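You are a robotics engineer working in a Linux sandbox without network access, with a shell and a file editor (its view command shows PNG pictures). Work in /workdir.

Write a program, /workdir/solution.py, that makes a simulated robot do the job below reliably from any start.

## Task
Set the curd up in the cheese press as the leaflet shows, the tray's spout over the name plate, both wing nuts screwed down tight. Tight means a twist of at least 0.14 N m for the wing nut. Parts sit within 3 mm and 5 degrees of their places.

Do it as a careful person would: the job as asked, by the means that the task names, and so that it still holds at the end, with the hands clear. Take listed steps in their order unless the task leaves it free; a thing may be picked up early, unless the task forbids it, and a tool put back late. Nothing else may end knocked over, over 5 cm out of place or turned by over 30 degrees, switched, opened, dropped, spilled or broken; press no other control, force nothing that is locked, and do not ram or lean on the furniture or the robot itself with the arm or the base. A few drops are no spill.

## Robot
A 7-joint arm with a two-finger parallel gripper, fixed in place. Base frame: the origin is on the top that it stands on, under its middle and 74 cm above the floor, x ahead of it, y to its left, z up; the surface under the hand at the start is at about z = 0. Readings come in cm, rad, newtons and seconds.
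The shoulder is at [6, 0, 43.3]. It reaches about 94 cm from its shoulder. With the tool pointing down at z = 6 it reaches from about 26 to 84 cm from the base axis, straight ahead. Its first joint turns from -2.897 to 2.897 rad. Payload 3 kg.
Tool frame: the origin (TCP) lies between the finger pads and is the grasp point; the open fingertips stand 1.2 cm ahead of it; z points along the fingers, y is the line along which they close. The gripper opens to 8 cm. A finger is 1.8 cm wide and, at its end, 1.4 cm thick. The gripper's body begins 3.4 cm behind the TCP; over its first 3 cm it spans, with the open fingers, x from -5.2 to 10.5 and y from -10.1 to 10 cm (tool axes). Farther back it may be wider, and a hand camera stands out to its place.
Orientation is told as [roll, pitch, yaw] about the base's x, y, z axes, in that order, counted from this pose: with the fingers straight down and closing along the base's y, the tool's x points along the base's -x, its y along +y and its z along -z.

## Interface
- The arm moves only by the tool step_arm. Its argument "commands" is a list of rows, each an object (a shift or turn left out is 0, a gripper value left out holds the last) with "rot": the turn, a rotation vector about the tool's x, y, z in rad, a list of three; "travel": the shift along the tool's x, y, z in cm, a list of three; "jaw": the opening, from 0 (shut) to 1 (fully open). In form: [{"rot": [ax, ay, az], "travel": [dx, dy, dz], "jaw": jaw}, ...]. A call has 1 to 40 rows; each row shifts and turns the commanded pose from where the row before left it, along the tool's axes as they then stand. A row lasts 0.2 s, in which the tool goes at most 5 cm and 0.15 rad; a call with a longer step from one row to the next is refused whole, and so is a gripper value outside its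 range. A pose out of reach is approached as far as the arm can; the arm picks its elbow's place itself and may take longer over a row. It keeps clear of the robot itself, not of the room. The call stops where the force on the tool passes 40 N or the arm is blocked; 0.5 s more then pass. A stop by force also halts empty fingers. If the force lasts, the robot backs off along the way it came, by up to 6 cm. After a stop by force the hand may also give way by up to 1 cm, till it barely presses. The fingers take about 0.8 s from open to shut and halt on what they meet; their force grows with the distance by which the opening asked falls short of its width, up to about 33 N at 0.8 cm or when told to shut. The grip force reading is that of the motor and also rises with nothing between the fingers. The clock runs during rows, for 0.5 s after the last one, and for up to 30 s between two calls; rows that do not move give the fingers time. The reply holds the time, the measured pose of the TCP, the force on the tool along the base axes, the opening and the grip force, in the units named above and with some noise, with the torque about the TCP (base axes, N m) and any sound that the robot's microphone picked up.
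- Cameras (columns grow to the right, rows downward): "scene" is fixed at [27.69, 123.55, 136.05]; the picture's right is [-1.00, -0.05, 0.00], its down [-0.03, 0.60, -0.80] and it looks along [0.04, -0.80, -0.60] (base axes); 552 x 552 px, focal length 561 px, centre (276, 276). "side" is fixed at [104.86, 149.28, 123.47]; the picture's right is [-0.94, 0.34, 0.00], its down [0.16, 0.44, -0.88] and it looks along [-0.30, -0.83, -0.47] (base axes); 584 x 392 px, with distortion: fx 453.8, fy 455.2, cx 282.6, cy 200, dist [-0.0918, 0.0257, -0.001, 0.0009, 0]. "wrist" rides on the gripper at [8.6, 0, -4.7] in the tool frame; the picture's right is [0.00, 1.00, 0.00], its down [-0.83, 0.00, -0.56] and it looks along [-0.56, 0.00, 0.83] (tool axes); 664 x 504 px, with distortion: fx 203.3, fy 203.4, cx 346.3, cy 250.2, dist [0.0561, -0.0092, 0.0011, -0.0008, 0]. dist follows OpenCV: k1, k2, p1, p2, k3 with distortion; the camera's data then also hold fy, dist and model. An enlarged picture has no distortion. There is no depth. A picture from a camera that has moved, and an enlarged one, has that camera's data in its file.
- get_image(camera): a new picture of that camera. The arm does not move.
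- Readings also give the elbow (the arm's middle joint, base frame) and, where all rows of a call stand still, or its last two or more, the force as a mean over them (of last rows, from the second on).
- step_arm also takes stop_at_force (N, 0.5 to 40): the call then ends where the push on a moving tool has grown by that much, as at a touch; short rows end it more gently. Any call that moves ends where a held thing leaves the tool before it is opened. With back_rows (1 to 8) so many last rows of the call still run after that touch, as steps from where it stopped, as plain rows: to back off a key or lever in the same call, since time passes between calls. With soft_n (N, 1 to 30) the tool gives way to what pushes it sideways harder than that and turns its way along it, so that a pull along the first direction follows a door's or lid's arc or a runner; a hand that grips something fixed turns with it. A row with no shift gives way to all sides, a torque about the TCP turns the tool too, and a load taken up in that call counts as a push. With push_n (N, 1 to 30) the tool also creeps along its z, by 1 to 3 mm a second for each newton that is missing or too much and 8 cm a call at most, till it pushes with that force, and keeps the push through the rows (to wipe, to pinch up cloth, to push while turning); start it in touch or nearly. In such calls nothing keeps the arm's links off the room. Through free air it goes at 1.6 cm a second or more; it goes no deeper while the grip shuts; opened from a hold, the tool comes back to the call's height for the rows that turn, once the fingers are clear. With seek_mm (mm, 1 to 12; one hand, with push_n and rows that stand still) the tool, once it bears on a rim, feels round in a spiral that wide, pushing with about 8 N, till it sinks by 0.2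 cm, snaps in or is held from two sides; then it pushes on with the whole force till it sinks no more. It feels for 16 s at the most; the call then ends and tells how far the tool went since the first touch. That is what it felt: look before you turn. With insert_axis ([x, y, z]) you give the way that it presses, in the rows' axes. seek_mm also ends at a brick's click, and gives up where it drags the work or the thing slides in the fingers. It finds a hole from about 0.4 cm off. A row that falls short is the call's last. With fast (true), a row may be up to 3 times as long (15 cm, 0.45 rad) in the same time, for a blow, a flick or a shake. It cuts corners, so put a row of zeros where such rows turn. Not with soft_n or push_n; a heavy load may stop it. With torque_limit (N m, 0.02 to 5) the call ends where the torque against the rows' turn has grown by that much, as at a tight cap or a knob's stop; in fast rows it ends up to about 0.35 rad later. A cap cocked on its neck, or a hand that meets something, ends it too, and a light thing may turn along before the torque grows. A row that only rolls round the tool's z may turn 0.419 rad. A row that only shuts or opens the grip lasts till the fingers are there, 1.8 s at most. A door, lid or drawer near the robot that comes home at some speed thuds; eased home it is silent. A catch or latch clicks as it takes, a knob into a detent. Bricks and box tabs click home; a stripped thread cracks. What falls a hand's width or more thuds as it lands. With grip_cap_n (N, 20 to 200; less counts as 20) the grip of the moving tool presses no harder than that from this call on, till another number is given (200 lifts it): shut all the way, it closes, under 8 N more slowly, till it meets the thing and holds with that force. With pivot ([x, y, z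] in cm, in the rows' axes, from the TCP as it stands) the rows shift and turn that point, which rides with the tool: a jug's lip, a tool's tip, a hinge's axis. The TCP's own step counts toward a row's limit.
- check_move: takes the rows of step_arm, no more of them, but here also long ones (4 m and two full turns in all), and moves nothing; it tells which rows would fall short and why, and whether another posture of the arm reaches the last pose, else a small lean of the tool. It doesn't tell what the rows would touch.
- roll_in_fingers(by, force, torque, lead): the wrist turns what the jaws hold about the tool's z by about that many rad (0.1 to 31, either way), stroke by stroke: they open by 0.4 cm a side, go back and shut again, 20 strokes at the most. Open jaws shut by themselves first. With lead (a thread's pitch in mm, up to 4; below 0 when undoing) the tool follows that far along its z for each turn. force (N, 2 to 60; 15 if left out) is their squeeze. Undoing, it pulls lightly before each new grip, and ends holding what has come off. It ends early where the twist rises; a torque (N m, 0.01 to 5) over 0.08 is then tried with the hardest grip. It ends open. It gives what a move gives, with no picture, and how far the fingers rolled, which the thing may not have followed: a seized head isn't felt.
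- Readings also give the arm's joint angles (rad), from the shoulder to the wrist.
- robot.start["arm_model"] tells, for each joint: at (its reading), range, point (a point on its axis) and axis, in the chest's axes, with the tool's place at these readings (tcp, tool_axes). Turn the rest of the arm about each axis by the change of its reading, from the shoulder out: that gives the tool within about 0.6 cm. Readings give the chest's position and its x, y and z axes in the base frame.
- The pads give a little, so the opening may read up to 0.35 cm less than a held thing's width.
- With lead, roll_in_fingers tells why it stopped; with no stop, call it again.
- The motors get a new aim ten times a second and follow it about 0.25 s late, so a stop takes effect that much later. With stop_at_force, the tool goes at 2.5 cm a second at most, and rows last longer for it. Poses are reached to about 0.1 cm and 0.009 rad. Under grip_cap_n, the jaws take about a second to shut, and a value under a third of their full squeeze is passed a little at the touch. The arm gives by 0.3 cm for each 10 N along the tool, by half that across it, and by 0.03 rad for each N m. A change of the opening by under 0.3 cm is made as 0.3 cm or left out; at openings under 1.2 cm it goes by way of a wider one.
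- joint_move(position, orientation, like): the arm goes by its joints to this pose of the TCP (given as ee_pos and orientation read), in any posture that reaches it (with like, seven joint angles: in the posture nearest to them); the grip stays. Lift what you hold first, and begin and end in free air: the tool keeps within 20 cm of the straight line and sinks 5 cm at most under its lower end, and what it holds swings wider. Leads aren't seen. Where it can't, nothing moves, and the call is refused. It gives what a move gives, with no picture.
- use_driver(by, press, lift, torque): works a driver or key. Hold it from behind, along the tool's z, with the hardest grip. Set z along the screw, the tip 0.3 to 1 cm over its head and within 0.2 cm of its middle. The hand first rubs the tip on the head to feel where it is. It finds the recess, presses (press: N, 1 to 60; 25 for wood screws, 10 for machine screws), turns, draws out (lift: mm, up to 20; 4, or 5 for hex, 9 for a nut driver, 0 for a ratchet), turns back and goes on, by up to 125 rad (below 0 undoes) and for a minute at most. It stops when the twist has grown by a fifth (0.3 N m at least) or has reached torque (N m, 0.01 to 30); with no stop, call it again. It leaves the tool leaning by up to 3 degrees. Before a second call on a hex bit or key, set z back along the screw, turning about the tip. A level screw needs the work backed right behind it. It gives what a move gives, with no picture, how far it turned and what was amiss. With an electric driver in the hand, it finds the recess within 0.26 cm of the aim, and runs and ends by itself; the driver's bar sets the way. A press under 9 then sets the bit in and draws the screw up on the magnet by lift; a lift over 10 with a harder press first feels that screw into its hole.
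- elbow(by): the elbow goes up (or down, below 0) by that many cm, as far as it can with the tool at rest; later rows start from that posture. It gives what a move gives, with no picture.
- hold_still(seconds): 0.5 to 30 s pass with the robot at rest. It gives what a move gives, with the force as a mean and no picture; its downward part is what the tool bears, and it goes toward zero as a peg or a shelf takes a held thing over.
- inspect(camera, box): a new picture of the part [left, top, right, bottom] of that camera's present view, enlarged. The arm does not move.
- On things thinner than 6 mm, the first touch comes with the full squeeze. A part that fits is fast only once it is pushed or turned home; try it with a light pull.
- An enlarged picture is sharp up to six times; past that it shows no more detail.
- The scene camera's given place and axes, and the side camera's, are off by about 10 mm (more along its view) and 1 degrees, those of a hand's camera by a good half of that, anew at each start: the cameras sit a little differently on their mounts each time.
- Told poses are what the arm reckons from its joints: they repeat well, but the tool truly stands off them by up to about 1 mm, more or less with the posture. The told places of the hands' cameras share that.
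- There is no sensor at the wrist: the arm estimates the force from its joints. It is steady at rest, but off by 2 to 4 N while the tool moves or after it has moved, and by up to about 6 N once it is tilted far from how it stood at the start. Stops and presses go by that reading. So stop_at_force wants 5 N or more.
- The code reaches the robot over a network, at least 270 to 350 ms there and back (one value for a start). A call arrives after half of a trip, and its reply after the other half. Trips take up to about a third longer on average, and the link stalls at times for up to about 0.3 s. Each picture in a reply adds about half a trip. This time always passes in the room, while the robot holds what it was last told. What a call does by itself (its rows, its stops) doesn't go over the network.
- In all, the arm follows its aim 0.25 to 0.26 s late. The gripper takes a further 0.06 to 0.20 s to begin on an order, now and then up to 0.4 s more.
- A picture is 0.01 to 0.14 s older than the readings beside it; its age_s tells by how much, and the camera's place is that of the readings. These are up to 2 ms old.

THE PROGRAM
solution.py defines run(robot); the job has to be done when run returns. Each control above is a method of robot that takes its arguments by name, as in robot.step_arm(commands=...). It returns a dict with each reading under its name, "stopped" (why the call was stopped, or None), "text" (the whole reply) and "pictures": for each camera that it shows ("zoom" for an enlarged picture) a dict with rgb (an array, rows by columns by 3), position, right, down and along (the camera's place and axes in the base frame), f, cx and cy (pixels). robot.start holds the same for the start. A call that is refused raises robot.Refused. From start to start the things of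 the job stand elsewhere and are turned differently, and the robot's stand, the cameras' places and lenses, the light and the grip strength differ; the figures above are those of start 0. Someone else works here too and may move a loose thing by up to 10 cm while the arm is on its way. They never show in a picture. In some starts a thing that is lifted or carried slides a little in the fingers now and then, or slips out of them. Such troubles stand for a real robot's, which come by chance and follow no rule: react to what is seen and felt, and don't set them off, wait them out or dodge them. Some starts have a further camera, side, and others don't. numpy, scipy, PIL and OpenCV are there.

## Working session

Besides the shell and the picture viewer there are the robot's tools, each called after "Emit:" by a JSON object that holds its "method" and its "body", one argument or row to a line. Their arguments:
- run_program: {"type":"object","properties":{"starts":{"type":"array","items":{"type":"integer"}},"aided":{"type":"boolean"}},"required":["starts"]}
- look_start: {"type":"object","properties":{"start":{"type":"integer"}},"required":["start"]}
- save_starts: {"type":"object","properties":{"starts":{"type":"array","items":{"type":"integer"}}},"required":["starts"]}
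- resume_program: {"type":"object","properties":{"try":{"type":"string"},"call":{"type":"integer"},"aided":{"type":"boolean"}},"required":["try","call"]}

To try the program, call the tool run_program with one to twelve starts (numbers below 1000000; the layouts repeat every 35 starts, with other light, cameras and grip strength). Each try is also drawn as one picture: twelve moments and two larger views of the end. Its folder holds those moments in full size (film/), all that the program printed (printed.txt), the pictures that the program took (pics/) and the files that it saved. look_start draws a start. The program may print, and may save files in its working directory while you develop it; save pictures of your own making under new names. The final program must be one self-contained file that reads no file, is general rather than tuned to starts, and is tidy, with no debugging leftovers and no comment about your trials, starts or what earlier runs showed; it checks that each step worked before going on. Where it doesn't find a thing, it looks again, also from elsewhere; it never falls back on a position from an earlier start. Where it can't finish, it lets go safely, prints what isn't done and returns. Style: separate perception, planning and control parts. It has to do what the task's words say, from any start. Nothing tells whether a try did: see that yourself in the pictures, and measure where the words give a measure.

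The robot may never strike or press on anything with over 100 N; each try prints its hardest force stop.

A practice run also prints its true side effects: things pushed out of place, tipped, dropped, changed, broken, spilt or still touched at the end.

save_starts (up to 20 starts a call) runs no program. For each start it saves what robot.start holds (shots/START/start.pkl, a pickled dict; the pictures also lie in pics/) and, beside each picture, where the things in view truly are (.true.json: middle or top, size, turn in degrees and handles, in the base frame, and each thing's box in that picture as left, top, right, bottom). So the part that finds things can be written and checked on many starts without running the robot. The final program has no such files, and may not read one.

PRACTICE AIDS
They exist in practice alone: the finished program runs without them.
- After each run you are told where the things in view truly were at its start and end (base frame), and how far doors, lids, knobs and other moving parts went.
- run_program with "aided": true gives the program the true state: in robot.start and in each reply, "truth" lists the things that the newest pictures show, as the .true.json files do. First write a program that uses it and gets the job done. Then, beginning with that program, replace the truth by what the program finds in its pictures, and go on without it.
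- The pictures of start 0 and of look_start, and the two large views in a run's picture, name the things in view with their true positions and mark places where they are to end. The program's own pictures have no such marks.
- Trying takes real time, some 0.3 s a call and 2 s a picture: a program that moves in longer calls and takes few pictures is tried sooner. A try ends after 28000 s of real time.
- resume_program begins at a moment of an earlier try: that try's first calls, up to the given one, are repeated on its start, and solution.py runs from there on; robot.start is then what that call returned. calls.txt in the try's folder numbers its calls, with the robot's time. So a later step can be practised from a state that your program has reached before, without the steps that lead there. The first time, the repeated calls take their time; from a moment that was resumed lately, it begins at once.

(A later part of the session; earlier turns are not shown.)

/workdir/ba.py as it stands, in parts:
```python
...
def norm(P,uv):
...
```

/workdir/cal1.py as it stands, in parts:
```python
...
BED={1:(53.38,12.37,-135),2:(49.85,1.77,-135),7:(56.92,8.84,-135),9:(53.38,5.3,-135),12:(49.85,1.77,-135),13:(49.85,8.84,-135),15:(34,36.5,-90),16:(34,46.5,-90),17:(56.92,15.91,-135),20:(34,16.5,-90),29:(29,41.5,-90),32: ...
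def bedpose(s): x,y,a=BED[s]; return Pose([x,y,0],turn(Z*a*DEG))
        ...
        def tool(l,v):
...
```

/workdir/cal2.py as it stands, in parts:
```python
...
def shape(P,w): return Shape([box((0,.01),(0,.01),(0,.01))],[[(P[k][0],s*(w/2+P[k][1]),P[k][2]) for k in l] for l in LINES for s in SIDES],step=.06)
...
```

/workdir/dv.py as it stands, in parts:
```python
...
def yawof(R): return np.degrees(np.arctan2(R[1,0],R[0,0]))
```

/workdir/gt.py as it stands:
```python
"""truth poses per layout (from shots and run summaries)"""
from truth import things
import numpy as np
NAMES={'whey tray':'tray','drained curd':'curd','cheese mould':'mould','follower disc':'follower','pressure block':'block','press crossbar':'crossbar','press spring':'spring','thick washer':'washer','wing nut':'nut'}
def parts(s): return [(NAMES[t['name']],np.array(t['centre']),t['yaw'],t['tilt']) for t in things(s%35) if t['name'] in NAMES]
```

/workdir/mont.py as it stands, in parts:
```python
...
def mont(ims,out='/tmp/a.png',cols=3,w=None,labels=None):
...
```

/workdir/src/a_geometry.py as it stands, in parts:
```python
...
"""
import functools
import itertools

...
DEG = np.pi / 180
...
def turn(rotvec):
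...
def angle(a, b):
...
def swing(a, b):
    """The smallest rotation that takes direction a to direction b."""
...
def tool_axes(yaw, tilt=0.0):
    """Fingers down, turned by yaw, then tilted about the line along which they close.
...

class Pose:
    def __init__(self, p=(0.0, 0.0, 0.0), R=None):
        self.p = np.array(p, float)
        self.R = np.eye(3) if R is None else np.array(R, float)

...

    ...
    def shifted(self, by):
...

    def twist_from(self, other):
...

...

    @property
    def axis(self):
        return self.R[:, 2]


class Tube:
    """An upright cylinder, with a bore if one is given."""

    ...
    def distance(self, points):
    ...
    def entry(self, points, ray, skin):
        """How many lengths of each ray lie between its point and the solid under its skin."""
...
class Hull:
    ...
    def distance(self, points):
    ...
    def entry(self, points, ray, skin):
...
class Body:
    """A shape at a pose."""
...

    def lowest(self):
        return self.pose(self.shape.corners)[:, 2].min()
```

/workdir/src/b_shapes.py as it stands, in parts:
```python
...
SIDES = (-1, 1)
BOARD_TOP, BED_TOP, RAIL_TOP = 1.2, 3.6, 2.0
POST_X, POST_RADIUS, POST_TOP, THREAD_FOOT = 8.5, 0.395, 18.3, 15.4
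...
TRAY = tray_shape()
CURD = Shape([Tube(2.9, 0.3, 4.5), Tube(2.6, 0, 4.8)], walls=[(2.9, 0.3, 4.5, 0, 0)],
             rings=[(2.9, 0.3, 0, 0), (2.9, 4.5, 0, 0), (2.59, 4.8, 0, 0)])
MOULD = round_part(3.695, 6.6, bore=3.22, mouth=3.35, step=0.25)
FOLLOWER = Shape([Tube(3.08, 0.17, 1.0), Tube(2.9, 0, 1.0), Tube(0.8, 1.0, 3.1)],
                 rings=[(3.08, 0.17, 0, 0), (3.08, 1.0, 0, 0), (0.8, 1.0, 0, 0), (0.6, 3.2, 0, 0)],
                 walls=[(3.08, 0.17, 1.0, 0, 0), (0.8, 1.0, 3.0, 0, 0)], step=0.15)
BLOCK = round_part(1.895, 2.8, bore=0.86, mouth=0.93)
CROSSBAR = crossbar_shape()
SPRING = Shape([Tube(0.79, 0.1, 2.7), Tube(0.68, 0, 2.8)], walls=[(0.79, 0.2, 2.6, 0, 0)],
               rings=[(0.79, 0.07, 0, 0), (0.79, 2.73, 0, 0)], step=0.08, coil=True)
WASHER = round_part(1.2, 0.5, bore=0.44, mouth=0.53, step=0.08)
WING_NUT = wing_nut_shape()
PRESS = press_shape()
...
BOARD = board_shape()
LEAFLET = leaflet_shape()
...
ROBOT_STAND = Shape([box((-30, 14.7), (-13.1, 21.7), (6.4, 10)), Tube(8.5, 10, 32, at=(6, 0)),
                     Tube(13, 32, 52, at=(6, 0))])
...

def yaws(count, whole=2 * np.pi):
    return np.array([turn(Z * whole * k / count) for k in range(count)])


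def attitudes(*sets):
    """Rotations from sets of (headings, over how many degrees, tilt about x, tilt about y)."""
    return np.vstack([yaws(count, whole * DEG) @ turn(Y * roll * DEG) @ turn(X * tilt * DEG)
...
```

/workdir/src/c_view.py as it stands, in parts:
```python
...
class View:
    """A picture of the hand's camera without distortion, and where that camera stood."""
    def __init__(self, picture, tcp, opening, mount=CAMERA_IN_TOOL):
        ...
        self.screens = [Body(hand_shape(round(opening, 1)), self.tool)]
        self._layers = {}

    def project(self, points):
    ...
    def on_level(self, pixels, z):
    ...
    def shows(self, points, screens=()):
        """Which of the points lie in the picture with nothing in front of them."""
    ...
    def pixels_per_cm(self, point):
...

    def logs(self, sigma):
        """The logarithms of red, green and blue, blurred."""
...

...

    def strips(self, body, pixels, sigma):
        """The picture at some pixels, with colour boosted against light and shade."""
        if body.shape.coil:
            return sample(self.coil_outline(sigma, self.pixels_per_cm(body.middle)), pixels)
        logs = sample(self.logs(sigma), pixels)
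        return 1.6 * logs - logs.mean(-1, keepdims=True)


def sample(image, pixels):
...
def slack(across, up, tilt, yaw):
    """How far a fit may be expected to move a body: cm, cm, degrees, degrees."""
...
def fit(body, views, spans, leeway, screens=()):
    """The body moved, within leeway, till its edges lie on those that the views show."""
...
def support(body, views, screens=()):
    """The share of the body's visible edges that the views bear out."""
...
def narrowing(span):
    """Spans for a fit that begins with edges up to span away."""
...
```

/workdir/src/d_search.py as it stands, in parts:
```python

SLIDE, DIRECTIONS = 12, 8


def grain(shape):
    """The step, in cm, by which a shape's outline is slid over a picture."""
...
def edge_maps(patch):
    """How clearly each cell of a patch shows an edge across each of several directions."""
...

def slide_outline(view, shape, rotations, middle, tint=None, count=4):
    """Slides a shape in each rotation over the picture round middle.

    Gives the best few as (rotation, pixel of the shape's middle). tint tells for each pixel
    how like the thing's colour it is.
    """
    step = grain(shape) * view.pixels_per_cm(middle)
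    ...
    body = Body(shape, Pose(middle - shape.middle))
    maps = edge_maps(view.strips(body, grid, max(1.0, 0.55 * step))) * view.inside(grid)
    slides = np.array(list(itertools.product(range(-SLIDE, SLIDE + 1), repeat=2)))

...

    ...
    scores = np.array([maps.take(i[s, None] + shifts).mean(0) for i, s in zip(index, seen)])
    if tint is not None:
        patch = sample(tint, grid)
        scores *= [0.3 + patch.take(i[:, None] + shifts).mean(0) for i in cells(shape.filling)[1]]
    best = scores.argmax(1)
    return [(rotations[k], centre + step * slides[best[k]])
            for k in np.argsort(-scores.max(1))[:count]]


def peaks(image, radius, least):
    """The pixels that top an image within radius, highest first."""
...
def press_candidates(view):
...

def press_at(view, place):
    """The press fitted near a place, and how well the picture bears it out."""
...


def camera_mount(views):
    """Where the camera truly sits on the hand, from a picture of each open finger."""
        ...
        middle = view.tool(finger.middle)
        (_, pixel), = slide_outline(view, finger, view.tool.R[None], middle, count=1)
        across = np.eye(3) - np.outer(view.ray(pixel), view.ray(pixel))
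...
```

View /tmp/a.png

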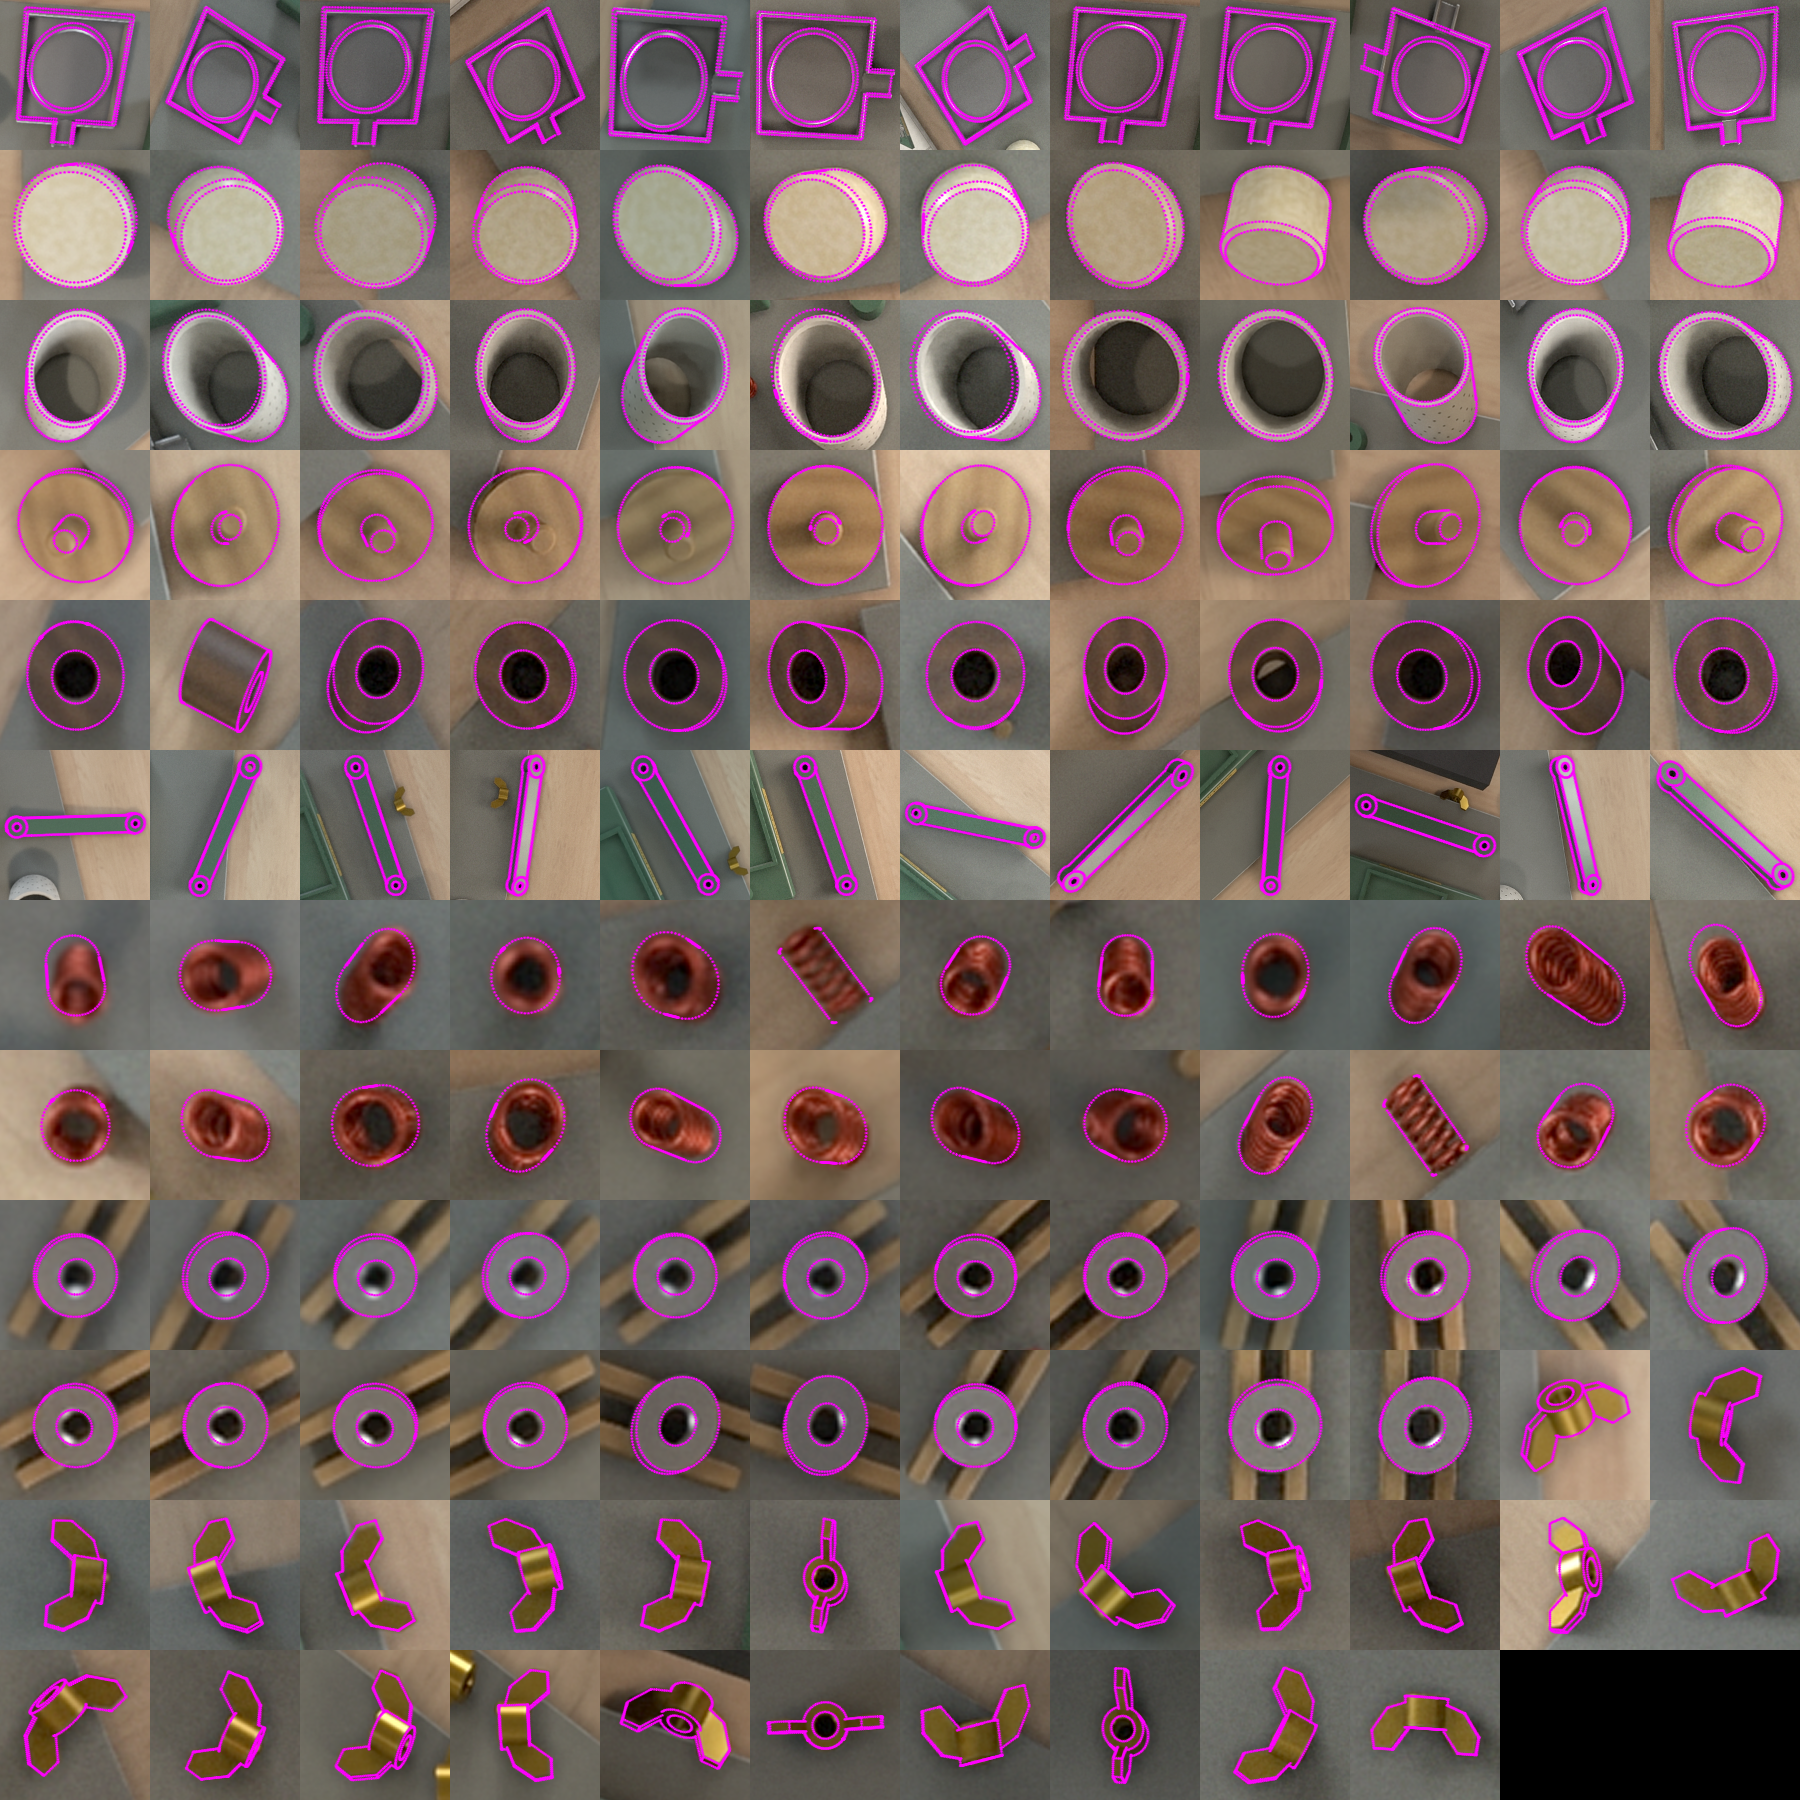

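```bash
cd /workdir; cat >> src/a_geometry.py <<'EOF'


class Relief:
    """How high things stand over the table, as a grid round a centre."""

    CELL, HALF = 0.125, (480, 420)

    def __init__(self, centre):
        self.centre = centre
        self.heights = np.zeros((2 * self.HALF[0], 2 * self.HALF[1]), np.float32)

    def with_bodies(self, bodies):
        relief = Relief(self.centre)
        relief.heights[:] = self.heights
        for body in bodies:
            for solid in body.shape.solids:
                corners = body.pose(solid.corners)
                cells = self.cells(corners)
                low, high = np.maximum(cells.min(0) - 1, 0), cells.max(0) + 2
                window = relief.heights[low[0]:high[0], low[1]:high[1]]
                above = self.places(np.argwhere(np.ones(window.shape)) + low, 60.0)
                down = np.tile(-body.pose.R[2], (len(above), 1))
                top = 60.0 - solid.entry(body.pose.local(above), down, 0.0)
                np.maximum(window, top.reshape(window.shape), out=window)
        return relief

    def cells(self, points):
        cells = self.centre.local(points)[..., :2] / self.CELL + self.HALF
        return np.clip(cells, 0, np.array(self.heights.shape) - 1).astype(np.int32)

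    def places(self, cells, z):
        local = (cells + 0.5 - self.HALF) * self.CELL
        return self.centre(np.concatenate([local, np.full_like(local[..., :1], z)], -1))

    def under(self, points):
        cells = self.cells(points)
        return self.heights[cells[..., 0], cells[..., 1]]

    def landing(self, origin, ray, over):
        """Where a downward ray first comes within over of the top."""
        points = origin + np.arange(4, 120, 0.2)[:, None] * ray
        return points[np.argmax(points[:, 2] - over <= self.under(points))]

    @functools.cached_property
    def widened(self):
        """(margin, heights) with everything grown sideways by rising margins."""
        levels, heights = [(0.0, self.heights)], self.heights
        for step in range(1, 13):
            kernel = cv2.MORPH_RECT if step % 2 else cv2.MORPH_CROSS
            heights = cv2.dilate(heights, cv2.getStructuringElement(kernel, (3, 3)))
            if step in (1, 2, 4, 7, 12):
                levels.append((step * self.CELL, heights))
        return levels

    def gaps(self, points):
        """For sets of points, the least height over each widened top."""
        index = self.cells(points) @ np.array([self.heights.shape[1], 1], np.int32)
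        return [(points[..., 2] - heights.take(index)).min(-1) for _, heights in self.widened]

    def clearance(self, points):
        """How far sets of points keep from everything. Room underneath counts double."""
        margins = [margin for margin, _ in self.widened]
        least = [np.maximum(margin, 2 * gap)
                 for margin, gap in zip([-np.inf] + margins, self.gaps(points))]
        return np.minimum(np.min(least, axis=0), margins[-1])
EOF
python3 - <<'EOF'
s=open('/workdir/src/b_shapes.py').read()
s=s[:s.index('\n\ndef yaws')]
open('/workdir/src/b_shapes.py','w').write(s)
s=open('/workdir/src/a_geometry.py').read()
s=s.replace('''class Pose:
''','''def yaws(count, whole=2 * np.pi):
    return np.array([turn(Z * whole * k / count) for k in range(count)])


class Pose:
''',1).replace('import functools\n','import dataclasses\nimport functools\n')
s=s.replace('''    def lowest(self):
        return self.pose(self.shape.corners)[:, 2].min()
''','''    @property
    def corners(self):
        return self.pose(self.shape.corners)

    def placed(self, pose):
        return Body(self.shape, pose)
''')
open('/workdir/src/a_geometry.py','w').write(s)
EOF
cat > src/b_z_kinds.py <<'EOF'


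def attitudes(*sets):
    """Rotations from sets of (headings, over how many degrees, tilt about x, tilt about y)."""
    return np.vstack([yaws(count, whole * DEG) @ turn(Y * roll * DEG) @ turn(X * tilt * DEG)
                      for count, whole, tilt, roll in sets])


@dataclasses.dataclass(eq=False)
class Grip:
    """A way to hold a part: the tool's pose on it, the width held and a cost to rank it by."""
    tool: Pose
    width: float
    cost: float
    final: bool


def grips(point, heading, width, tilts, depths, cost=0.0, final=True):
    """Grips that have a point of the part between the pads, depths ahead of the TCP."""
    return [Grip(Pose(np.array(point) - depth * R[:, 2], R), width,
                 cost + 0.5 * (tilt * DEG) ** 2 + 0.6 * (depth - 0.3) ** 2, final)
            for tilt in tilts for depth in depths
            for R in [tool_axes(heading * DEG, tilt * DEG)]]


@dataclasses.dataclass(eq=False)
class Kind:
    """What is known of a sort of part.

    colours: (mean, spread) of log red over green, log blue over green and log brightness,
        all against the grey board.
    attitudes: how it may lie. circles: radii by which it shows where its colour does not.
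    turns: how many times a turn about its axis gives the same shape; 0 if it is round.
    reversible: its two ends are alike. settles: the lean (degrees) at which it may be let go.
    seat: the height of its underside in the finished press. entry: where its guide begins.
    """
    name: str
    shape: Shape
    colours: list
    attitudes: np.ndarray
    grips: list
    seat: float
    entry: float
    circles: tuple = ()
    turns: int = 0
    reversible: bool = True
    settles: float = 20.0
    on_post: bool = False


LEANING = ((1, 360, 0, 0), (8, 360, 11, 0), (12, 360, 22, 0))
LYING = (16, 180, 90, 0)
ALL_TILTS = range(-90, 91, 15)
STEEL = ((0.03, 0.03, 0.1), (0.09, 0.09, 0.7))

TRAY_KIND = Kind(
    "tray", TRAY, [STEEL], attitudes((72, 360, 0, 0)),
    [grip for flip in (0, 180)
     for x, y, heading, cost in ((0, 1, 0, 0), (2.4, -1, 0, 0.3), (-2.4, -1, 0, 0.3),
                                 (1, 0, 90, 0), (-1, 0, 90, 0))
     for grip in grips((x * 4.86 if heading else x, y * 4.86, 1.5), heading + flip, 0.27,
                       (-12, 0, 12), (0.45, 0.6), cost)],
    seat=3.6, entry=4.11, circles=(3.8, 4.2), turns=1, reversible=False, settles=0)
CURD_KIND = Kind(
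    "curd", CURD, [((0.06, -0.12, 0.7), (0.05, 0.06, 0.3))], attitudes(*LEANING, LYING),
    grips((0, 0, 3.0), 0, 5.8, ALL_TILTS, (0.3,)) + grips((0, 0, 3.6), 0, 5.8, ALL_TILTS, (0.3,), 0.2),
    seat=3.9, entry=4.2, settles=10)
MOULD_KIND = Kind(
    "mould", MOULD, [((0.05, -0.01, 0.5), (0.07, 0.06, 0.35))], attitudes(*LEANING, LYING),
    grips((0, 0, 5.0), 0, 7.39, ALL_TILTS, (0.3,)) + grips((0, 0, 5.7), 0, 7.39, ALL_TILTS, (0.3,), 0.2),
    seat=3.9, entry=8.7, settles=10)
FOLLOWER_KIND = Kind(
    "follower", FOLLOWER, [((0.27, -0.31, 0.12), (0.07, 0.08, 0.3))],
    attitudes(*LEANING, (16, 360, 137, 0)),
    grips((0, 0, 2.1), 0, 1.6, range(-40, 41, 10), (0.3, 0.55, 0.8))
    + grips((0, 0, 0.55), 0, 6.16, range(-180, 180, 15), (0.0, 0.6), 0.5, final=False),
    seat=8.7, entry=10.5, reversible=False, settles=60)
BLOCK_KIND = Kind(
    "block", BLOCK, [((0.27, -0.14, -0.5), (0.07, 0.08, 0.3))], attitudes(*LEANING, LYING),
    grips((0, 0, 1.9), 0, 3.79, ALL_TILTS, (0.3,)) + grips((0, 0, 1.4), 0, 3.79, ALL_TILTS, (0.3,), 0.1),
    seat=9.7, entry=11.9, settles=30)
CROSSBAR_KIND = Kind(
    "crossbar", CROSSBAR, [((-0.27, -0.12, -0.1), (0.1, 0.08, 0.4)), ((-0.06, -0.02, 0.55), (0.05, 0.06, 0.25))],
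    attitudes((60, 180, 0, 0), (120, 360, 28, 0)),
    [grip for x in (0, 1.2, 2.4, -1.2, -2.4)
     for grip in grips((x, 0, 0.8), 0, 2.4, (-10, 0, 10, 20), (0.4, 0.55), 0.12 * x ** 2)],
    seat=12.5, entry=POST_TOP, turns=2, settles=0)
SPRING_KIND = Kind(
    "spring", SPRING, [((0.95, -0.17, -0.6), (0.3, 0.15, 0.6))], attitudes(LEANING[0], LYING),
    grips((0, 0, 1.9), 0, 1.6, ALL_TILTS, (0.3, 0.55, 0.75))
    + grips((0, 0, 1.4), 0, 1.6, ALL_TILTS, (0.3, 0.55, 0.75), 0.1),
    seat=13.9, entry=POST_TOP, settles=10, on_post=True)
WASHER_KIND = Kind(
    "washer", WASHER, [STEEL], attitudes(LEANING[0]),
    grips((0, 0, 0.25), 0, 2.4, (-15, 0, 15), (0.35, 0.65, 0.85, 1.03)),
    seat=16.7, entry=POST_TOP, circles=(0.5, 1.2), settles=0, on_post=True)
NUT_KIND = Kind(
    "wing nut", WING_NUT, [((0.28, -0.85, -0.35), (0.1, 0.22, 0.6))],
    attitudes((12, 180, 0, 0), (12, 180, 180, 0), (24, 360, 90, 0), (24, 360, 90, 17),
              (24, 360, 90, -17), (24, 360, 65, 0), (24, 360, 115, 0)),
    grips((0, 0, 0.7), 0, 1.65, (-20, -10, 0, 10, 20), (0.7, 0.85))
    + grips((0, 0, 1.5), 90, 4.2, range(-180, 180, 10), (0.0, 0.3, 0.6), 0.3, final=False),
    seat=POST_TOP - 0.1, entry=POST_TOP, turns=2, reversible=False, on_post=True)

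LEAFLET_STEPS = [(TRAY_KIND, 0), (CURD_KIND, 0), (MOULD_KIND, 0), (FOLLOWER_KIND, 0),
                 (BLOCK_KIND, 0), (CROSSBAR_KIND, 0)] + [
    (kind, side) for kind in (SPRING_KIND, WASHER_KIND, NUT_KIND) for side in SIDES]

YELLOW = [((0.2, -0.8, 0.1), (0.13, 0.3, 0.7))]
GREEN = [((-0.27, -0.14, 0.0), (0.11, 0.12, 0.6))]
PAPER = [((0.05, -0.03, 0.65), (0.06, 0.07, 0.35))]
EOF
python3 - <<'EOF'
s=open('/workdir/src/c_view.py').read()
a=s.index('    def logs(self'); b=s.index('    def strips(')
s=s[:a]+'''    @functools.lru_cache(maxsize=8)
    def logs(self, sigma):
        """The logarithms of red, green and blue, blurred."""
        return cv2.log(cv2.GaussianBlur(self.rgb.astype(np.float32), (0, 0), sigma) + 10.0)

    def balance(self, board, screens, otherwise):
        """Takes the colour of the grey board as neutral."""
        points = board.pose(np.mgrid[-33:33:1.5, -17:13:1.5, BOARD_TOP:2].reshape(3, -1).T)
        points = points[self.shows(points, screens)]
        self.grey = otherwise
        if len(points) > 60:
            self.grey = np.median(sample(self.logs(1.0), self.project(points)[None])[0], axis=0)

    def tint(self, colours, pixels):
        """How like the colours the picture is at some pixels, from 0 to 1."""
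        logs = sample(self.logs(1.0), pixels) - self.grey
        features = logs @ np.array([[1, 0, 1 / 3], [-1, -1, 1 / 3], [0, 1, 1 / 3]])
        return np.max([np.exp(-0.5 * (((features - mean) / spread) ** 2).sum(-1))
                       for mean, spread in colours], axis=0).astype(np.float32)

    @functools.lru_cache(maxsize=8)
    def coil_outline(self, sigma, radius):
        """What is red, with gaps up to twice the radius filled in."""
        logs = self.logs(1.0)
        clear = (logs[..., 0] - logs[..., 1] < 0.5) | (logs[..., 0] + logs[..., 2] < 2 * logs[..., 1] + 0.2)
        clear = cv2.medianBlur(clear.astype(np.uint8), 3)
        near = cv2.distanceTransform(clear, cv2.DIST_L2, cv2.DIST_MASK_PRECISE) <= radius
        filled = cv2.distanceTransform(near.astype(np.uint8), cv2.DIST_L2,
                                       cv2.DIST_MASK_PRECISE) > radius
        return cv2.GaussianBlur(0.7 * filled.astype(np.float32), (0, 0), sigma)

'''+s[b:]
s=s.replace('''        if body.shape.coil:
            return sample(self.coil_outline(sigma, self.pixels_per_cm(body.middle)), pixels)
''','''        sigma = max(1.0, round(sigma * 2) / 2)
        if body.shape.coil:
            radius = 3 * round(self.pixels_per_cm(body.middle) / 4)
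            return np.dstack([sample(self.coil_outline(sigma, radius), pixels)] * 3)
''').replace("        self._layers = {}\n","        self.grey = np.zeros(3)\n")
open('/workdir/src/c_view.py','w').write(s)
s=open('/workdir/src/d_search.py').read()
s=s.replace("def slide_outline(view, shape, rotations, middle, tint=None, count=4):","def slide_outline(view, shape, rotations, middle, colours=None):")
s=s.replace('''    Gives the best few as (rotation, pixel of the shape's middle). tint tells for each pixel
    how like the thing's colour it is.
''','''    Gives each rotation's best score, and the pixel at which the shape's middle then lies.
''').replace('''    if tint is not None:
        patch = sample(tint, grid)
''','''    if colours:
        patch = view.tint(colours, grid)
''').replace('''    best = scores.argmax(1)
    return [(rotations[k], centre + step * slides[best[k]])
            for k in np.argsort(-scores.max(1))[:count]]
''','''    return scores.max(1), centre + step * slides[scores.argmax(1)]
''').replace("max(1.0, 0.55 * step)","0.55 * step")
s=s.replace("(_, pixel), = slide_outline(view, finger, view.tool.R[None], middle, count=1)","pixel = slide_outline(view, finger, view.tool.R[None], middle)[1][0]")
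a=s.index('def press_at'); b=s.index('def camera_mount')
s=s[:a]+'''def best_of(bodies, views, screens=()):
    """(support, body) for the body that the views bear out best."""
    return max(((support(b, views, screens), b) for b in bodies), key=lambda pair: pair[0])


def refit(body, views, spans, leeway, screens=()):
    """The best of several fits, one from each span, as (support, body)."""
    return best_of([fit(body, views, narrowing(s), leeway, screens) for s in spans], views, screens)


def press_near(view, place):
    """(support, body) for the press near a place, whichever way round it stands."""
    middle, rotations = np.r_[place[:2], PRESS.middle[2]], yaws(45, np.pi)
    scores, pixels = slide_outline(view, PRESS, rotations, middle)
    starts = [Pose(view.on_level(pixels[k], middle[2]) - PRESS.middle, rotations[k])
              for k in np.argsort(-scores)[:2]]
    return best_of([fit(Body(PRESS, pose), [view], narrowing(0.8), slack(2, 0.1, 0.2, 5))
                    for pose in starts], [view])


def name_plate_side(press, view):
    """How yellow the strip is along each long side of the bed, the -y side first."""
    strip = np.mgrid[-2.5:2.6:0.25, 6.4:7.0:0.05, 1.8:3.4:0.2].reshape(3, -1).T
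    shares = []
    for side in SIDES:
        points = press.pose(strip * (1, side, 1))
        shares.append(view.tint(YELLOW, view.project(points)[None]).mean()
                      * view.shows(points, [press]).mean())
    return shares


def find_leaflet(board, overview, views):
    """The leaflet that stands by the board, or None."""
    u, v = np.mgrid[-19:20:5.4, 0.06:1:0.17].reshape(2, -1)
    face = np.c_[u, 9.6 * v, 26.5 * v]
    beside = np.vstack([face[:6] - 4 * X, face[-6:] + 4 * X, face[::6] * X - 2 * Y])
    feet = board.pose(np.mgrid[-50:51:2.0, -40:41:2.0, 0:1].reshape(3, -1).T)
    pixels = np.dstack(np.meshgrid(*map(np.arange, overview.size)))
    paper = cv2.GaussianBlur(overview.tint(PAPER, pixels), (0, 0), 2)
    feet = feet[board.distance(feet + 0.5 * Z) > 0]
    guesses = []
    for R in yaws(48):
        inner, outer = (sample(paper, overview.project(feet[:, None] + p @ R.T)).mean(1)
                        for p in (face, beside))
        k = np.argmax(inner - outer)
        guesses.append((inner[k] - outer[k], Pose(feet[k], R)))
    guesses.sort(key=lambda guess: -guess[0])
    views = [overview, *views]
    score, leaflet = best_of([fit(Body(LEAFLET, pose), views, narrowing(3.0), slack(3, 0.1, 0.3, 8))
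                              for _, pose in guesses[:4]], views)
    return leaflet if score > 0.3 else None


def cloth_heights(relief, views, screens):
    """A generous mound wherever the views agree on a broad patch of yellow or green."""
    every = 4
    cells = np.moveaxis(np.indices(np.array(relief.heights.shape) // every), 0, -1) * every
    places = relief.places(cells + every / 2, 1.5)
    seen, coloured = np.zeros((2, *places.shape[:2]))
    for view in views:
        shown = view.shows(places.reshape(-1, 3), screens).reshape(seen.shape)
        seen += shown
        coloured += shown * (view.tint(YELLOW + GREEN, view.project(places)) > 0.15)
    patch = (coloured > 0.7 * seen).astype(np.uint8)
    for operation, size in ((cv2.MORPH_CLOSE, 3), (cv2.MORPH_OPEN, 11), (cv2.MORPH_CLOSE, 9)):
        patch = cv2.morphologyEx(patch, operation, cv2.getStructuringElement(cv2.MORPH_ELLIPSE, (size, size)))
    inward = cv2.distanceTransform(patch, cv2.DIST_L2, 3) * every * relief.CELL
    return cv2.resize(np.minimum(2.5 * inward, 11), relief.heights.shape[::-1])


def circle_votes(view, kind, pixels, cell):
    """How clearly the circles of a kind show round each of a grid of pixels."""
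    step = np.linalg.norm(np.median(np.diff(pixels, axis=0), axis=(0, 1)))
    maps = edge_maps(view.strips(Body(kind.shape, Pose()), pixels, 0.5 * step))
    votes = 1.0
    for radius in kind.circles:
        ring = 0.0
        for k in range(2 * DIRECTIONS):
            a = k * np.pi / DIRECTIONS
            shift = np.round(radius / cell * np.array([np.sin(a), np.cos(a)])).astype(int)
            ring += np.roll(maps[k % DIRECTIONS], -shift, (0, 1)) / (2 * DIRECTIONS)
        votes = votes * ring
    return votes ** (1 / len(kind.circles))


def sightings(kind, view, ground, screens, count=4):
    """(strength, place) for the spots in a view that look most like a part of this kind."""
    size = min(kind.shape.reach, 3.0 if kind is not CROSSBAR_KIND else 1.5)
    cell = max(0.13, (max(kind.circles) / 16) if kind.circles else size / 7)
    rim = view.on_level(np.array([(0, 0), (0, 1), (1, 0), (1, 1)]) * view.size, 2.0)[:, :2]
    low, high = (np.clip(c, view.eye.p[:2] - 60, view.eye.p[:2] + 60) for c in (rim.min(0), rim.max(0)))
    pixels = view.project(np.dstack(np.meshgrid(np.arange(low[0], high[0], cell),
                                                np.arange(low[1], high[1], cell), [2.0])))
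    tint = view.tint(kind.colours, pixels) * view.inside(pixels)
    inner, outer = (cv2.GaussianBlur(tint, (0, 0), share * size / cell) for share in (0.5, 1.3))
    strength = inner - outer
    if kind.circles:
        strength = circle_votes(view, kind, pixels, cell) * np.minimum(3 * inner, 1)
    found = []
    for column, row in peaks(strength.astype(np.float32), size / cell, 0.04)[:25].astype(int):
        ray = view.ray(pixels[row, column])
        place = ground.landing(view.eye.p, ray, min(kind.shape.middle[2], 1.0))
        if place[2] < 15 and view.shows(place[None], screens)[0]:
            level = ground.under(place)
            found.append((strength[row, column],
                          view.on_level(pixels[row, column], level + kind.shape.middle[2])))
    return found[:count]


def likeness(kind, body, views, screens=()):
    """How well the views bear out both the edges and the colour of a part."""
    tints = [0.0]
    for view in views:
        points = body.pose(kind.shape.filling)
        points = points[view.shows(points, screens)]
        if len(points) > 5:
            tints.append(view.tint(kind.colours, view.project(points)[None]).mean())
    return support(body, views, screens) * min(1.0, 0.2 + 2.5 * max(tints))


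def resting(shape, rotation, view, pixel, middle, ground):
    """The body, turned so, that lies on the ground near middle and shows at a pixel."""
    corners = (shape.corners - shape.middle) @ rotation.T
    for _ in range(2):
        level = (ground.under(middle + 0.85 * corners) - corners[:, 2]).max()
        middle = view.on_level(pixel, np.clip(level, middle[2] - 1.5, middle[2] + 1.5))
    return Body(shape, Pose(middle - rotation @ shape.middle, rotation))


def stood_upright(kind, body, ground):
    """The body set exactly upright on the ground, if it nearly stands so; else None."""
    up = Z if body.pose.axis[2] > 0 or not kind.reversible else -Z
    if angle(body.pose.axis, up) > 16 * DEG:
        return None
    rotation = swing(body.pose.axis, up) @ body.pose.R
    upright = body.placed(Pose(body.middle - rotation @ body.shape.middle, rotation))
    inside = upright.middle + 0.7 * (upright.corners - upright.middle)
    sink = upright.corners[:, 2].min() - ground.under(inside).max()
    return upright.placed(upright.pose.shifted(-sink * Z)) if abs(sink) < 0.7 else None


def sharpened(kind, body, views, ground, screens, span):
    """(likeness, body) after a fit; standing upright is taken where it fits about as well."""
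    body = fit(body, views, narrowing(span), slack(1, 0.3, 10, 10), screens)
    score, upright = likeness(kind, body, views, screens), stood_upright(kind, body, ground)
    if upright:
        upright = fit(upright, views, narrowing(0.6 * span), slack(1, 0.03, 0.1, 10), screens)
        upright_score = likeness(kind, upright, views, screens)
        if upright_score > 0.9 * score:
            return max(score, upright_score), upright
    return score, body


def locate(kind, place, views, ground, screens):
    """(likeness, body) for the part of this kind that fits best near a place."""
    views = [view for view in views if view.shows(place[None], screens)[0]]
    if not views:
        return 0.0, None
    views = sorted(views, key=lambda view: -min(*view.project(place), *view.size - view.project(place)))[:3]
    scores, pixels = slide_outline(views[0], kind.shape, kind.attitudes, place, kind.colours)
    level = kind.attitudes[:, 2, 2] > 0.999
    span = 2 * grain(kind.shape)
    found = [sharpened(kind, resting(kind.shape, kind.attitudes[k], views[0], pixels[k], place, ground),
                       views, ground, screens, span)
             for k in {*np.argsort(-scores)[:4], np.argmax(scores * level)}]
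    score, body = max(found, key=lambda pair: pair[0])
    if kind.turns == 1:
        found = [sharpened(kind, body.placed(body.pose @ Pose(R=R)), views, ground, screens, 0.2)
                 for R in yaws(4)]
    return max(found, key=lambda pair: pair[0])


def find_parts(kind, count, views, ground, screens, taken):
    """Up to count (likeness, body) pairs for parts of a kind, away from the bodies taken."""
    spots = sorted((s for view in views for s in sightings(kind, view, ground, screens)),
                   key=lambda spot: -spot[0])
    found, tried = [], []
    for _, place in spots:
        if (all(np.linalg.norm((place - p)[:2]) > 5 * grain(kind.shape) for p in tried)
                and all(body.distance(place) > 0.3 for body in taken + [b for _, b in found])):
            tried.append(place)
            score, body = locate(kind, place, views, ground, screens)
            if score > SURE * 0.6 and all(b.distance(body.middle) > 0.3 for _, b in found):
                found.append((score, body))
        if len(tried) > count + 6 or sum(score > SURE for score, _ in found) >= count + 1:
            break
    return sorted(found, key=lambda pair: -pair[0])[:count + 2]


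'''+s[b:]
s=s.replace("SLIDE, DIRECTIONS = 12, 8","SLIDE, DIRECTIONS = 12, 8\nSURE = 0.4")
open('/workdir/src/d_search.py','w').write(s)
EOF
cat > t6.py <<'EOF'
from cal1 import *
from gt import parts
M=pickle.load(open('mounts.pkl','rb')); ims=[]; W={}
for s in (list(map(int,sys.argv[1:])) or BED):
    L=pickle.load(open(f'runs/009_start{s}/log.pkl','rb')); t0=time.time()
    mk=lambda tag:[View(l['pic'],l['p'],8,Pose(*M[s])) for l in L if l['tag']==tag]
    over,=mk('over'); V=mk('tile'); b0,=mk('bed0')
    sc,press=max([press_near(over,p) for p in press_candidates(over)],key=lambda f:f[0])
    if press.pose.R[:,0]@bedpose(s).R[:,0]<0: press=press.placed(press.pose@Pose(R=turn(Z*np.pi)))
    sc,press=refit(press,[b0]+V,(.5,.2),slack(1,.05,.1,3)); board=Body(BOARD,press.pose); stand=Body(ROBOT_STAND,Pose())
    g=np.zeros(3)
    for v in [over,b0]+V: v.balance(board,[press,stand],g); g=v.grey
    leaf=find_leaflet(board,over,V); t1=time.time()
    scr=[press,stand]+([leaf] if leaf else [])
    ground=Relief(press.pose).with_bodies([board,press]); cl=cloth_heights(ground,[over]+V,scr); t2=time.time()
    print('==',s,round(sc,2),press.pose.twist_from(bedpose(s))[:3],'plate',np.round([name_plate_side(press,v) for v in [b0,V[5]]],2).tolist(),'leaf',leaf and (press.pose.local(leaf.pose.p),round(yawof(press.pose.R.T@leaf.pose.R)),round(support(leaf,[over]+V),2)),round(t1-t0,1),round(t2-t1,1))
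    taken=[]; W[s]=dict(press=(press.pose.p,press.pose.R),leaf=(leaf.pose.p,leaf.pose.R),cloth=cl.astype(np.float16),parts=[])
    for kind in dict(LEAFLET_STEPS):
        n=sum(k is kind for k,_ in LEAFLET_STEPS); t0=time.time()
        f=find_parts(kind,n,V,ground,scr,taken); o=''
        for sc,b in f:
            d=[(np.linalg.norm(b.middle-c),tl) for nm,c,y,tl in parts(s) if nm in kind.name]; d,tl=min(d); t=angle(b.pose.axis,Z)/DEG
            o+=f' {sc:.2f}'+('' if d<.35 else f'(d{d:.1f})' if d<2 else f'X{press.pose.local(b.middle).round()}')+(f'(t{t:.0f}/{tl})' if d<2 and min(abs(t-tl),abs(180-t-tl))>6 else '')
        print('  ',kind.name+o,f'[{time.time()-t0:.1f}]',end=';'); taken+=[b for _,b in f[:n]]; W[s]['parts']+=[(kind.name,b.pose.p,b.pose.R) for _,b in f[:n]]
    print()
    h=np.maximum(ground.with_bodies(scr+taken).heights,cl); ims.append(cv2.applyColorMap(np.uint8(np.sqrt(np.clip(h.T[::-1]/27,0,1))*255),cv2.COLORMAP_TURBO)[...,::-1])
mont(ims,cols=4,w=400); pickle.dump(W,open('worlds.pkl','wb'))
EOF
time python3 t6.py 2>&1 | sed 's/np.float64//g'
```

```text
== 1 0.49 [-0.02 -0.21  0.01] plate [[0.34, 0.0], [0.12, 0.0]] leaf (array([-16.83,  17.63,   0.4 ]), -3, (0.57)) 1.3 0.3
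   tray 0.60 0.50 [9.1];   curd 0.64 [2.2];   mould 0.63 0.63 [1.8];   follower 0.61(d0.7)(t0/12) [1.8];   block 0.72 0.43X[ 5. 19.  2.] 0.30X[-22. -45.   2.] [0.8];   crossbar 0.69 0.35X[ 4. -6.  6.] 0.27X[ -7. -14.   5.] [4.0];   spring 0.65 0.47 [0.6];   washer 0.47 0.46 0.24X[-20.   2.   1.] [1.3];   wing nut 0.43 0.35X[ 8. 33.  1.] 0.31X[17. 26.  1.] 0.27X[10. 21.  1.] [1.7];
== 2 0.38 [-0.33  0.14  0.01] plate [[0.02, 0.0], [0.02, 0.0]] leaf (array([-23.48,  20.41,  -0.06]), 0, (0.56)) 1.3 0.3
   tray 0.56 0.56 [5.5];   curd 0.62 [2.2];   mould 0.56 0.34X[-29. -14.   5.] [2.8];   follower 0.64 [2.2];   block 0.65 [1.5];   crossbar 0.54 0.30X[ 5. -5.  5.] 0.29X[ 2. -4.  5.] [3.8];   spring 0.97 0.46 [0.3];   washer 0.38 0.38 [1.3];   wing nut 0.44 0.42(t83/90) 0.41X[17. 28.  1.] [1.0];
== 7 0.54 [ 0.06 -0.14 -0.02] plate [[0.03, 0.0], [0.13, 0.0]] leaf (array([-20.13,  17.74,   0.26]), 4, (0.56)) 1.4 0.3
   tray 0.53 0.32(d1.0) [9.5];   curd 0.62 [2.0];   mould 0.69X[-29. -15.   5.] 0.63 [0.6];   follower 0.60 0.27X[-23.  14.   3.] [2.0];   block 0.71 0.41X[-64. -24.   2.] [0.2];   crossbar 0.65 0.26X[ 4. -5.  5.] 0.25X[5. 5. 5.] [4.0];   spring 0.55 0.31 [0.5];   washer 0.59 0.52 [1.2];   wing nut 0.60 0.47 0.36X[17. 28.  1.] 0.32X[ 8. 21.  1.] [1.0];
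== 9 0.64 [ 0.03 -0.12 -0.01] plate [[0.39, 0.0], [0.2, 0.0]] leaf (array([-22.29,  18.23,   0.23]), 3, (0.74)) 1.1 0.3
   tray 0.72 0.67 [10.6];   curd 0.74 [2.2];   mould 0.73 0.72 0.27X[-20. -13.   5.] [1.2];   follower 0.60(d0.7)(t0/13) [1.9];   block 0.71 0.47X[-14. -45.   2.] 0.37X[-36. -45.   2.] [0.8];   crossbar 0.76 0.39X[-13. -19.   1.] 0.36X[0. 5. 5.] [4.1];   spring 0.81 0.67 [0.9];   washer 0.63 0.61 [1.2];   wing nut 0.58 0.47 0.42X[17. 28.  1.] 0.34X[ 8. 21.  1.] [1.3];
== 12 0.58 [-0.06  0.15 -0.17] plate [[0.2, 0.0], [0.17, 0.0]] leaf (array([-20.78,  19.62,   0.23]), 4, (0.7)) 1.3 0.3
   tray 0.61 [10.7];   curd 0.71 [2.5];   mould 0.40X[-6. 23.  4.] 0.33X[  9. -14.   5.] 0.31X[  7. -14.   5.] [2.7];   follower 0.72 [1.9];   block 0.69 0.55X[ 2. 25.  2.] 0.25X[ 30. -19.   3.] [1.4];   crossbar 0.72 0.28X[3. 5. 5.] 0.26X[ 4. -5.  5.] [4.0];   spring 0.71 0.62 [0.4];   washer 0.57X[24.  1.  2.] 0.53 [1.2];   wing nut 0.57 0.56 0.36X[17. 28.  1.] 0.29X[ 8. 23.  1.] [1.1];
== 13 0.64 [ 0.03 -0.03 -0.04] plate [[0.17, 0.0], [0.18, 0.0]] leaf (array([-14.45,  20.94,  -0.05]), 1, (0.5)) 1.1 0.3
   tray 0.64 0.62 [7.8];   curd 0.71 [1.7];   mould 0.70 0.46X[-23. -14.   5.] 0.32X[ 10. -14.   5.] [1.1];   follower 0.73 [1.9];   block 0.72 0.55X[ 29. -19.   3.] 0.29X[19. 43.  2.] [0.8];   crossbar 0.60(d0.4) 0.45X[-35.  22.   1.] 0.34X[-4.  5.  5.] [2.8];   spring 0.79 0.76 [0.5];   washer 0.62X[24.  1.  2.] 0.53 0.53 [0.9];   wing nut 0.58 0.53 0.39X[24. 32.  1.] 0.31X[ 9. 23.  1.] [1.9];
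== 15 0.46 [-0.13  0.12  0.  ] plate [[0.01, 0.0], [0.14, 0.0]] leaf (array([-23.11,  17.51,   0.13]), 0, (0.53)) 1.1 0.3
   tray 0.66 0.27(d1.2) [10.5];   curd 0.59 [2.1];   mould 0.53 0.50 [0.8];   follower 0.62 [2.0];   block 0.57 0.28X[28. 43.  2.] 0.27X[32. 47.  2.] [1.3];   crossbar 0.40(d1.1)(t9/0) 0.32X[-0. -6.  5.] 0.31X[-1. -4.  5.] [4.0];   spring 0.63 0.50 0.41X[12. 29.  1.] [0.5];   washer 0.47 0.42 0.42 [1.0];   wing nut 0.45 0.37X[ 7. 27.  1.] 0.32(t114/122) 0.29X[ 8. 21.  1.] [1.7];
== 16 0.64 [ 0.01  0.14 -0.04] plate [[0.23, 0.0], [0.19, 0.0]] leaf (array([-17.61,  18.94,   0.16]), 4, (0.65)) 1.4 0.3
   tray 0.67 0.66 0.28X[-22.   7.   2.] [9.6];   curd 0.73 [1.6];   mould 0.67 0.47X[ 20. -14.   5.] 0.37(d0.4) [1.9];   follower 0.73 [1.9];   block 0.83 0.63X[ 29. -19.   3.] 0.30X[  7. -45.   2.] [0.9];   crossbar 0.82 0.36X[-3.  5.  5.] 0.34X[-3. -5.  5.] [4.2];   spring 0.90 0.88 [0.9];   washer 0.63 0.62 0.61 [0.9];   wing nut 0.55 0.54 0.36X[ 8. 23.  1.] 0.32X[17. 29.  1.] [1.3];
== 17 0.69 [-0.02 -0.07 -0.07] plate [[0.07, 0.0], [0.22, 0.0]] leaf (array([-24.88,  18.96,   0.1 ]), 2, (0.72)) 1.4 0.3
   tray 0.68 0.28X[-22. -13.   2.] 0.27X[-22. -13.   2.] [8.7];   curd 0.75 [1.2];   mould 0.73 0.56X[-14. -14.   5.] 0.35X[-28. -14.   5.] [2.2];   follower 0.56(d1.1)(t119/14) [1.9];   block 0.70 0.42X[-47. -44.   2.] 0.25X[ 12. -45.   2.] [0.6];   crossbar 0.68 0.36X[-2. -6.  5.] 0.33X[-3.  5.  5.] [4.2];   spring 0.90 0.84 [0.5];   washer 0.64 0.59 [1.0];   wing nut 0.58 0.50 0.39X[17. 27.  1.] 0.26X[ 8. 21.  1.] [1.4];
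== 20 0.2 [ 0.42 -1.54 -0.01] plate [[0.0, 0.01], [0.02, 0.0]] leaf (array([-16.14,  19.28,  -0.04]), 2, (0.59)) 1.2 0.3
   tray 0.69 0.68 [6.1];   curd 0.78 0.38X[-20.  10.   4.] [2.0];   mould 0.63X[-8. 10.  5.] 0.44X[-32. -11.   5.] [1.1];   follower 0.55(d0.7)(t0/14) [2.1];   block 0.73 0.42X[ 22. -20.   2.] 0.39X[-66.  17.   2.] [0.8];   crossbar 0.75 0.39X[0. 5. 5.] 0.33X[40. 25.  1.] [4.1];   spring 0.85 0.84 0.39X[11. 28.  1.] [0.5];   washer 0.65 0.64 0.64 [0.8];   wing nut 0.62 0.45 0.37X[14. 29.  1.] 0.32X[ 9. 22.  1.] [2.0];
== 29 0.65 [ 0.06 -0.16 -0.07] plate [[0.38, 0.0], [0.2, 0.0]] leaf (array([-16.78,  20.24,   0.22]), 1, (0.76)) 1.2 0.3
   tray 0.67 0.50(d0.6) [6.2];   curd 0.73 [2.5];   mould 0.74 0.69X[ 5. 10.  5.] 0.34X[-20.   8.   6.] [1.9];   follower 0.86 [2.2];   block 0.73 0.39X[ 35. -15.   2.] 0.32X[-21. -45.   2.] [1.1];   crossbar 0.80 0.31X[2. 5. 5.] 0.26X[-4. -5.  5.] [4.1];   spring 0.85 0.44 [0.3];   washer 0.59 0.59 0.59 [1.0];   wing nut 0.69(t83/90) 0.51 0.29X[ 8. 23.  1.] 0.28X[18. 26.  1.] [1.2];
== 32 0.61 [ 0.09 -0.19 -0.09] plate [[0.27, 0.0], [0.14, 0.0]] leaf (array([-17.32,  19.11,   0.32]), -6, (0.58)) 1.2 0.3
   tray 0.66 [10.2];   curd 0.75 [1.9];   mould 0.66 0.39X[-20.  10.   5.] 0.31X[ 14. -14.   5.] [3.1];   follower 0.74 [2.4];   block 0.71 0.46X[ 21. -19.   3.] 0.26X[ 6. 26.  2.] [1.6];   crossbar 0.59 0.45X[42. 25.  1.] 0.38X[-4.  5.  5.] [3.4];   spring 0.83 0.63 [0.6];   washer 0.67 0.54 0.54 [0.9];   wing nut 0.58 0.51 0.29X[10. 21.  1.] 0.29X[10. 21.  1.] [2.8];
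real	4m51.085s
user	5m0.047s
sys	0m1.154s
```

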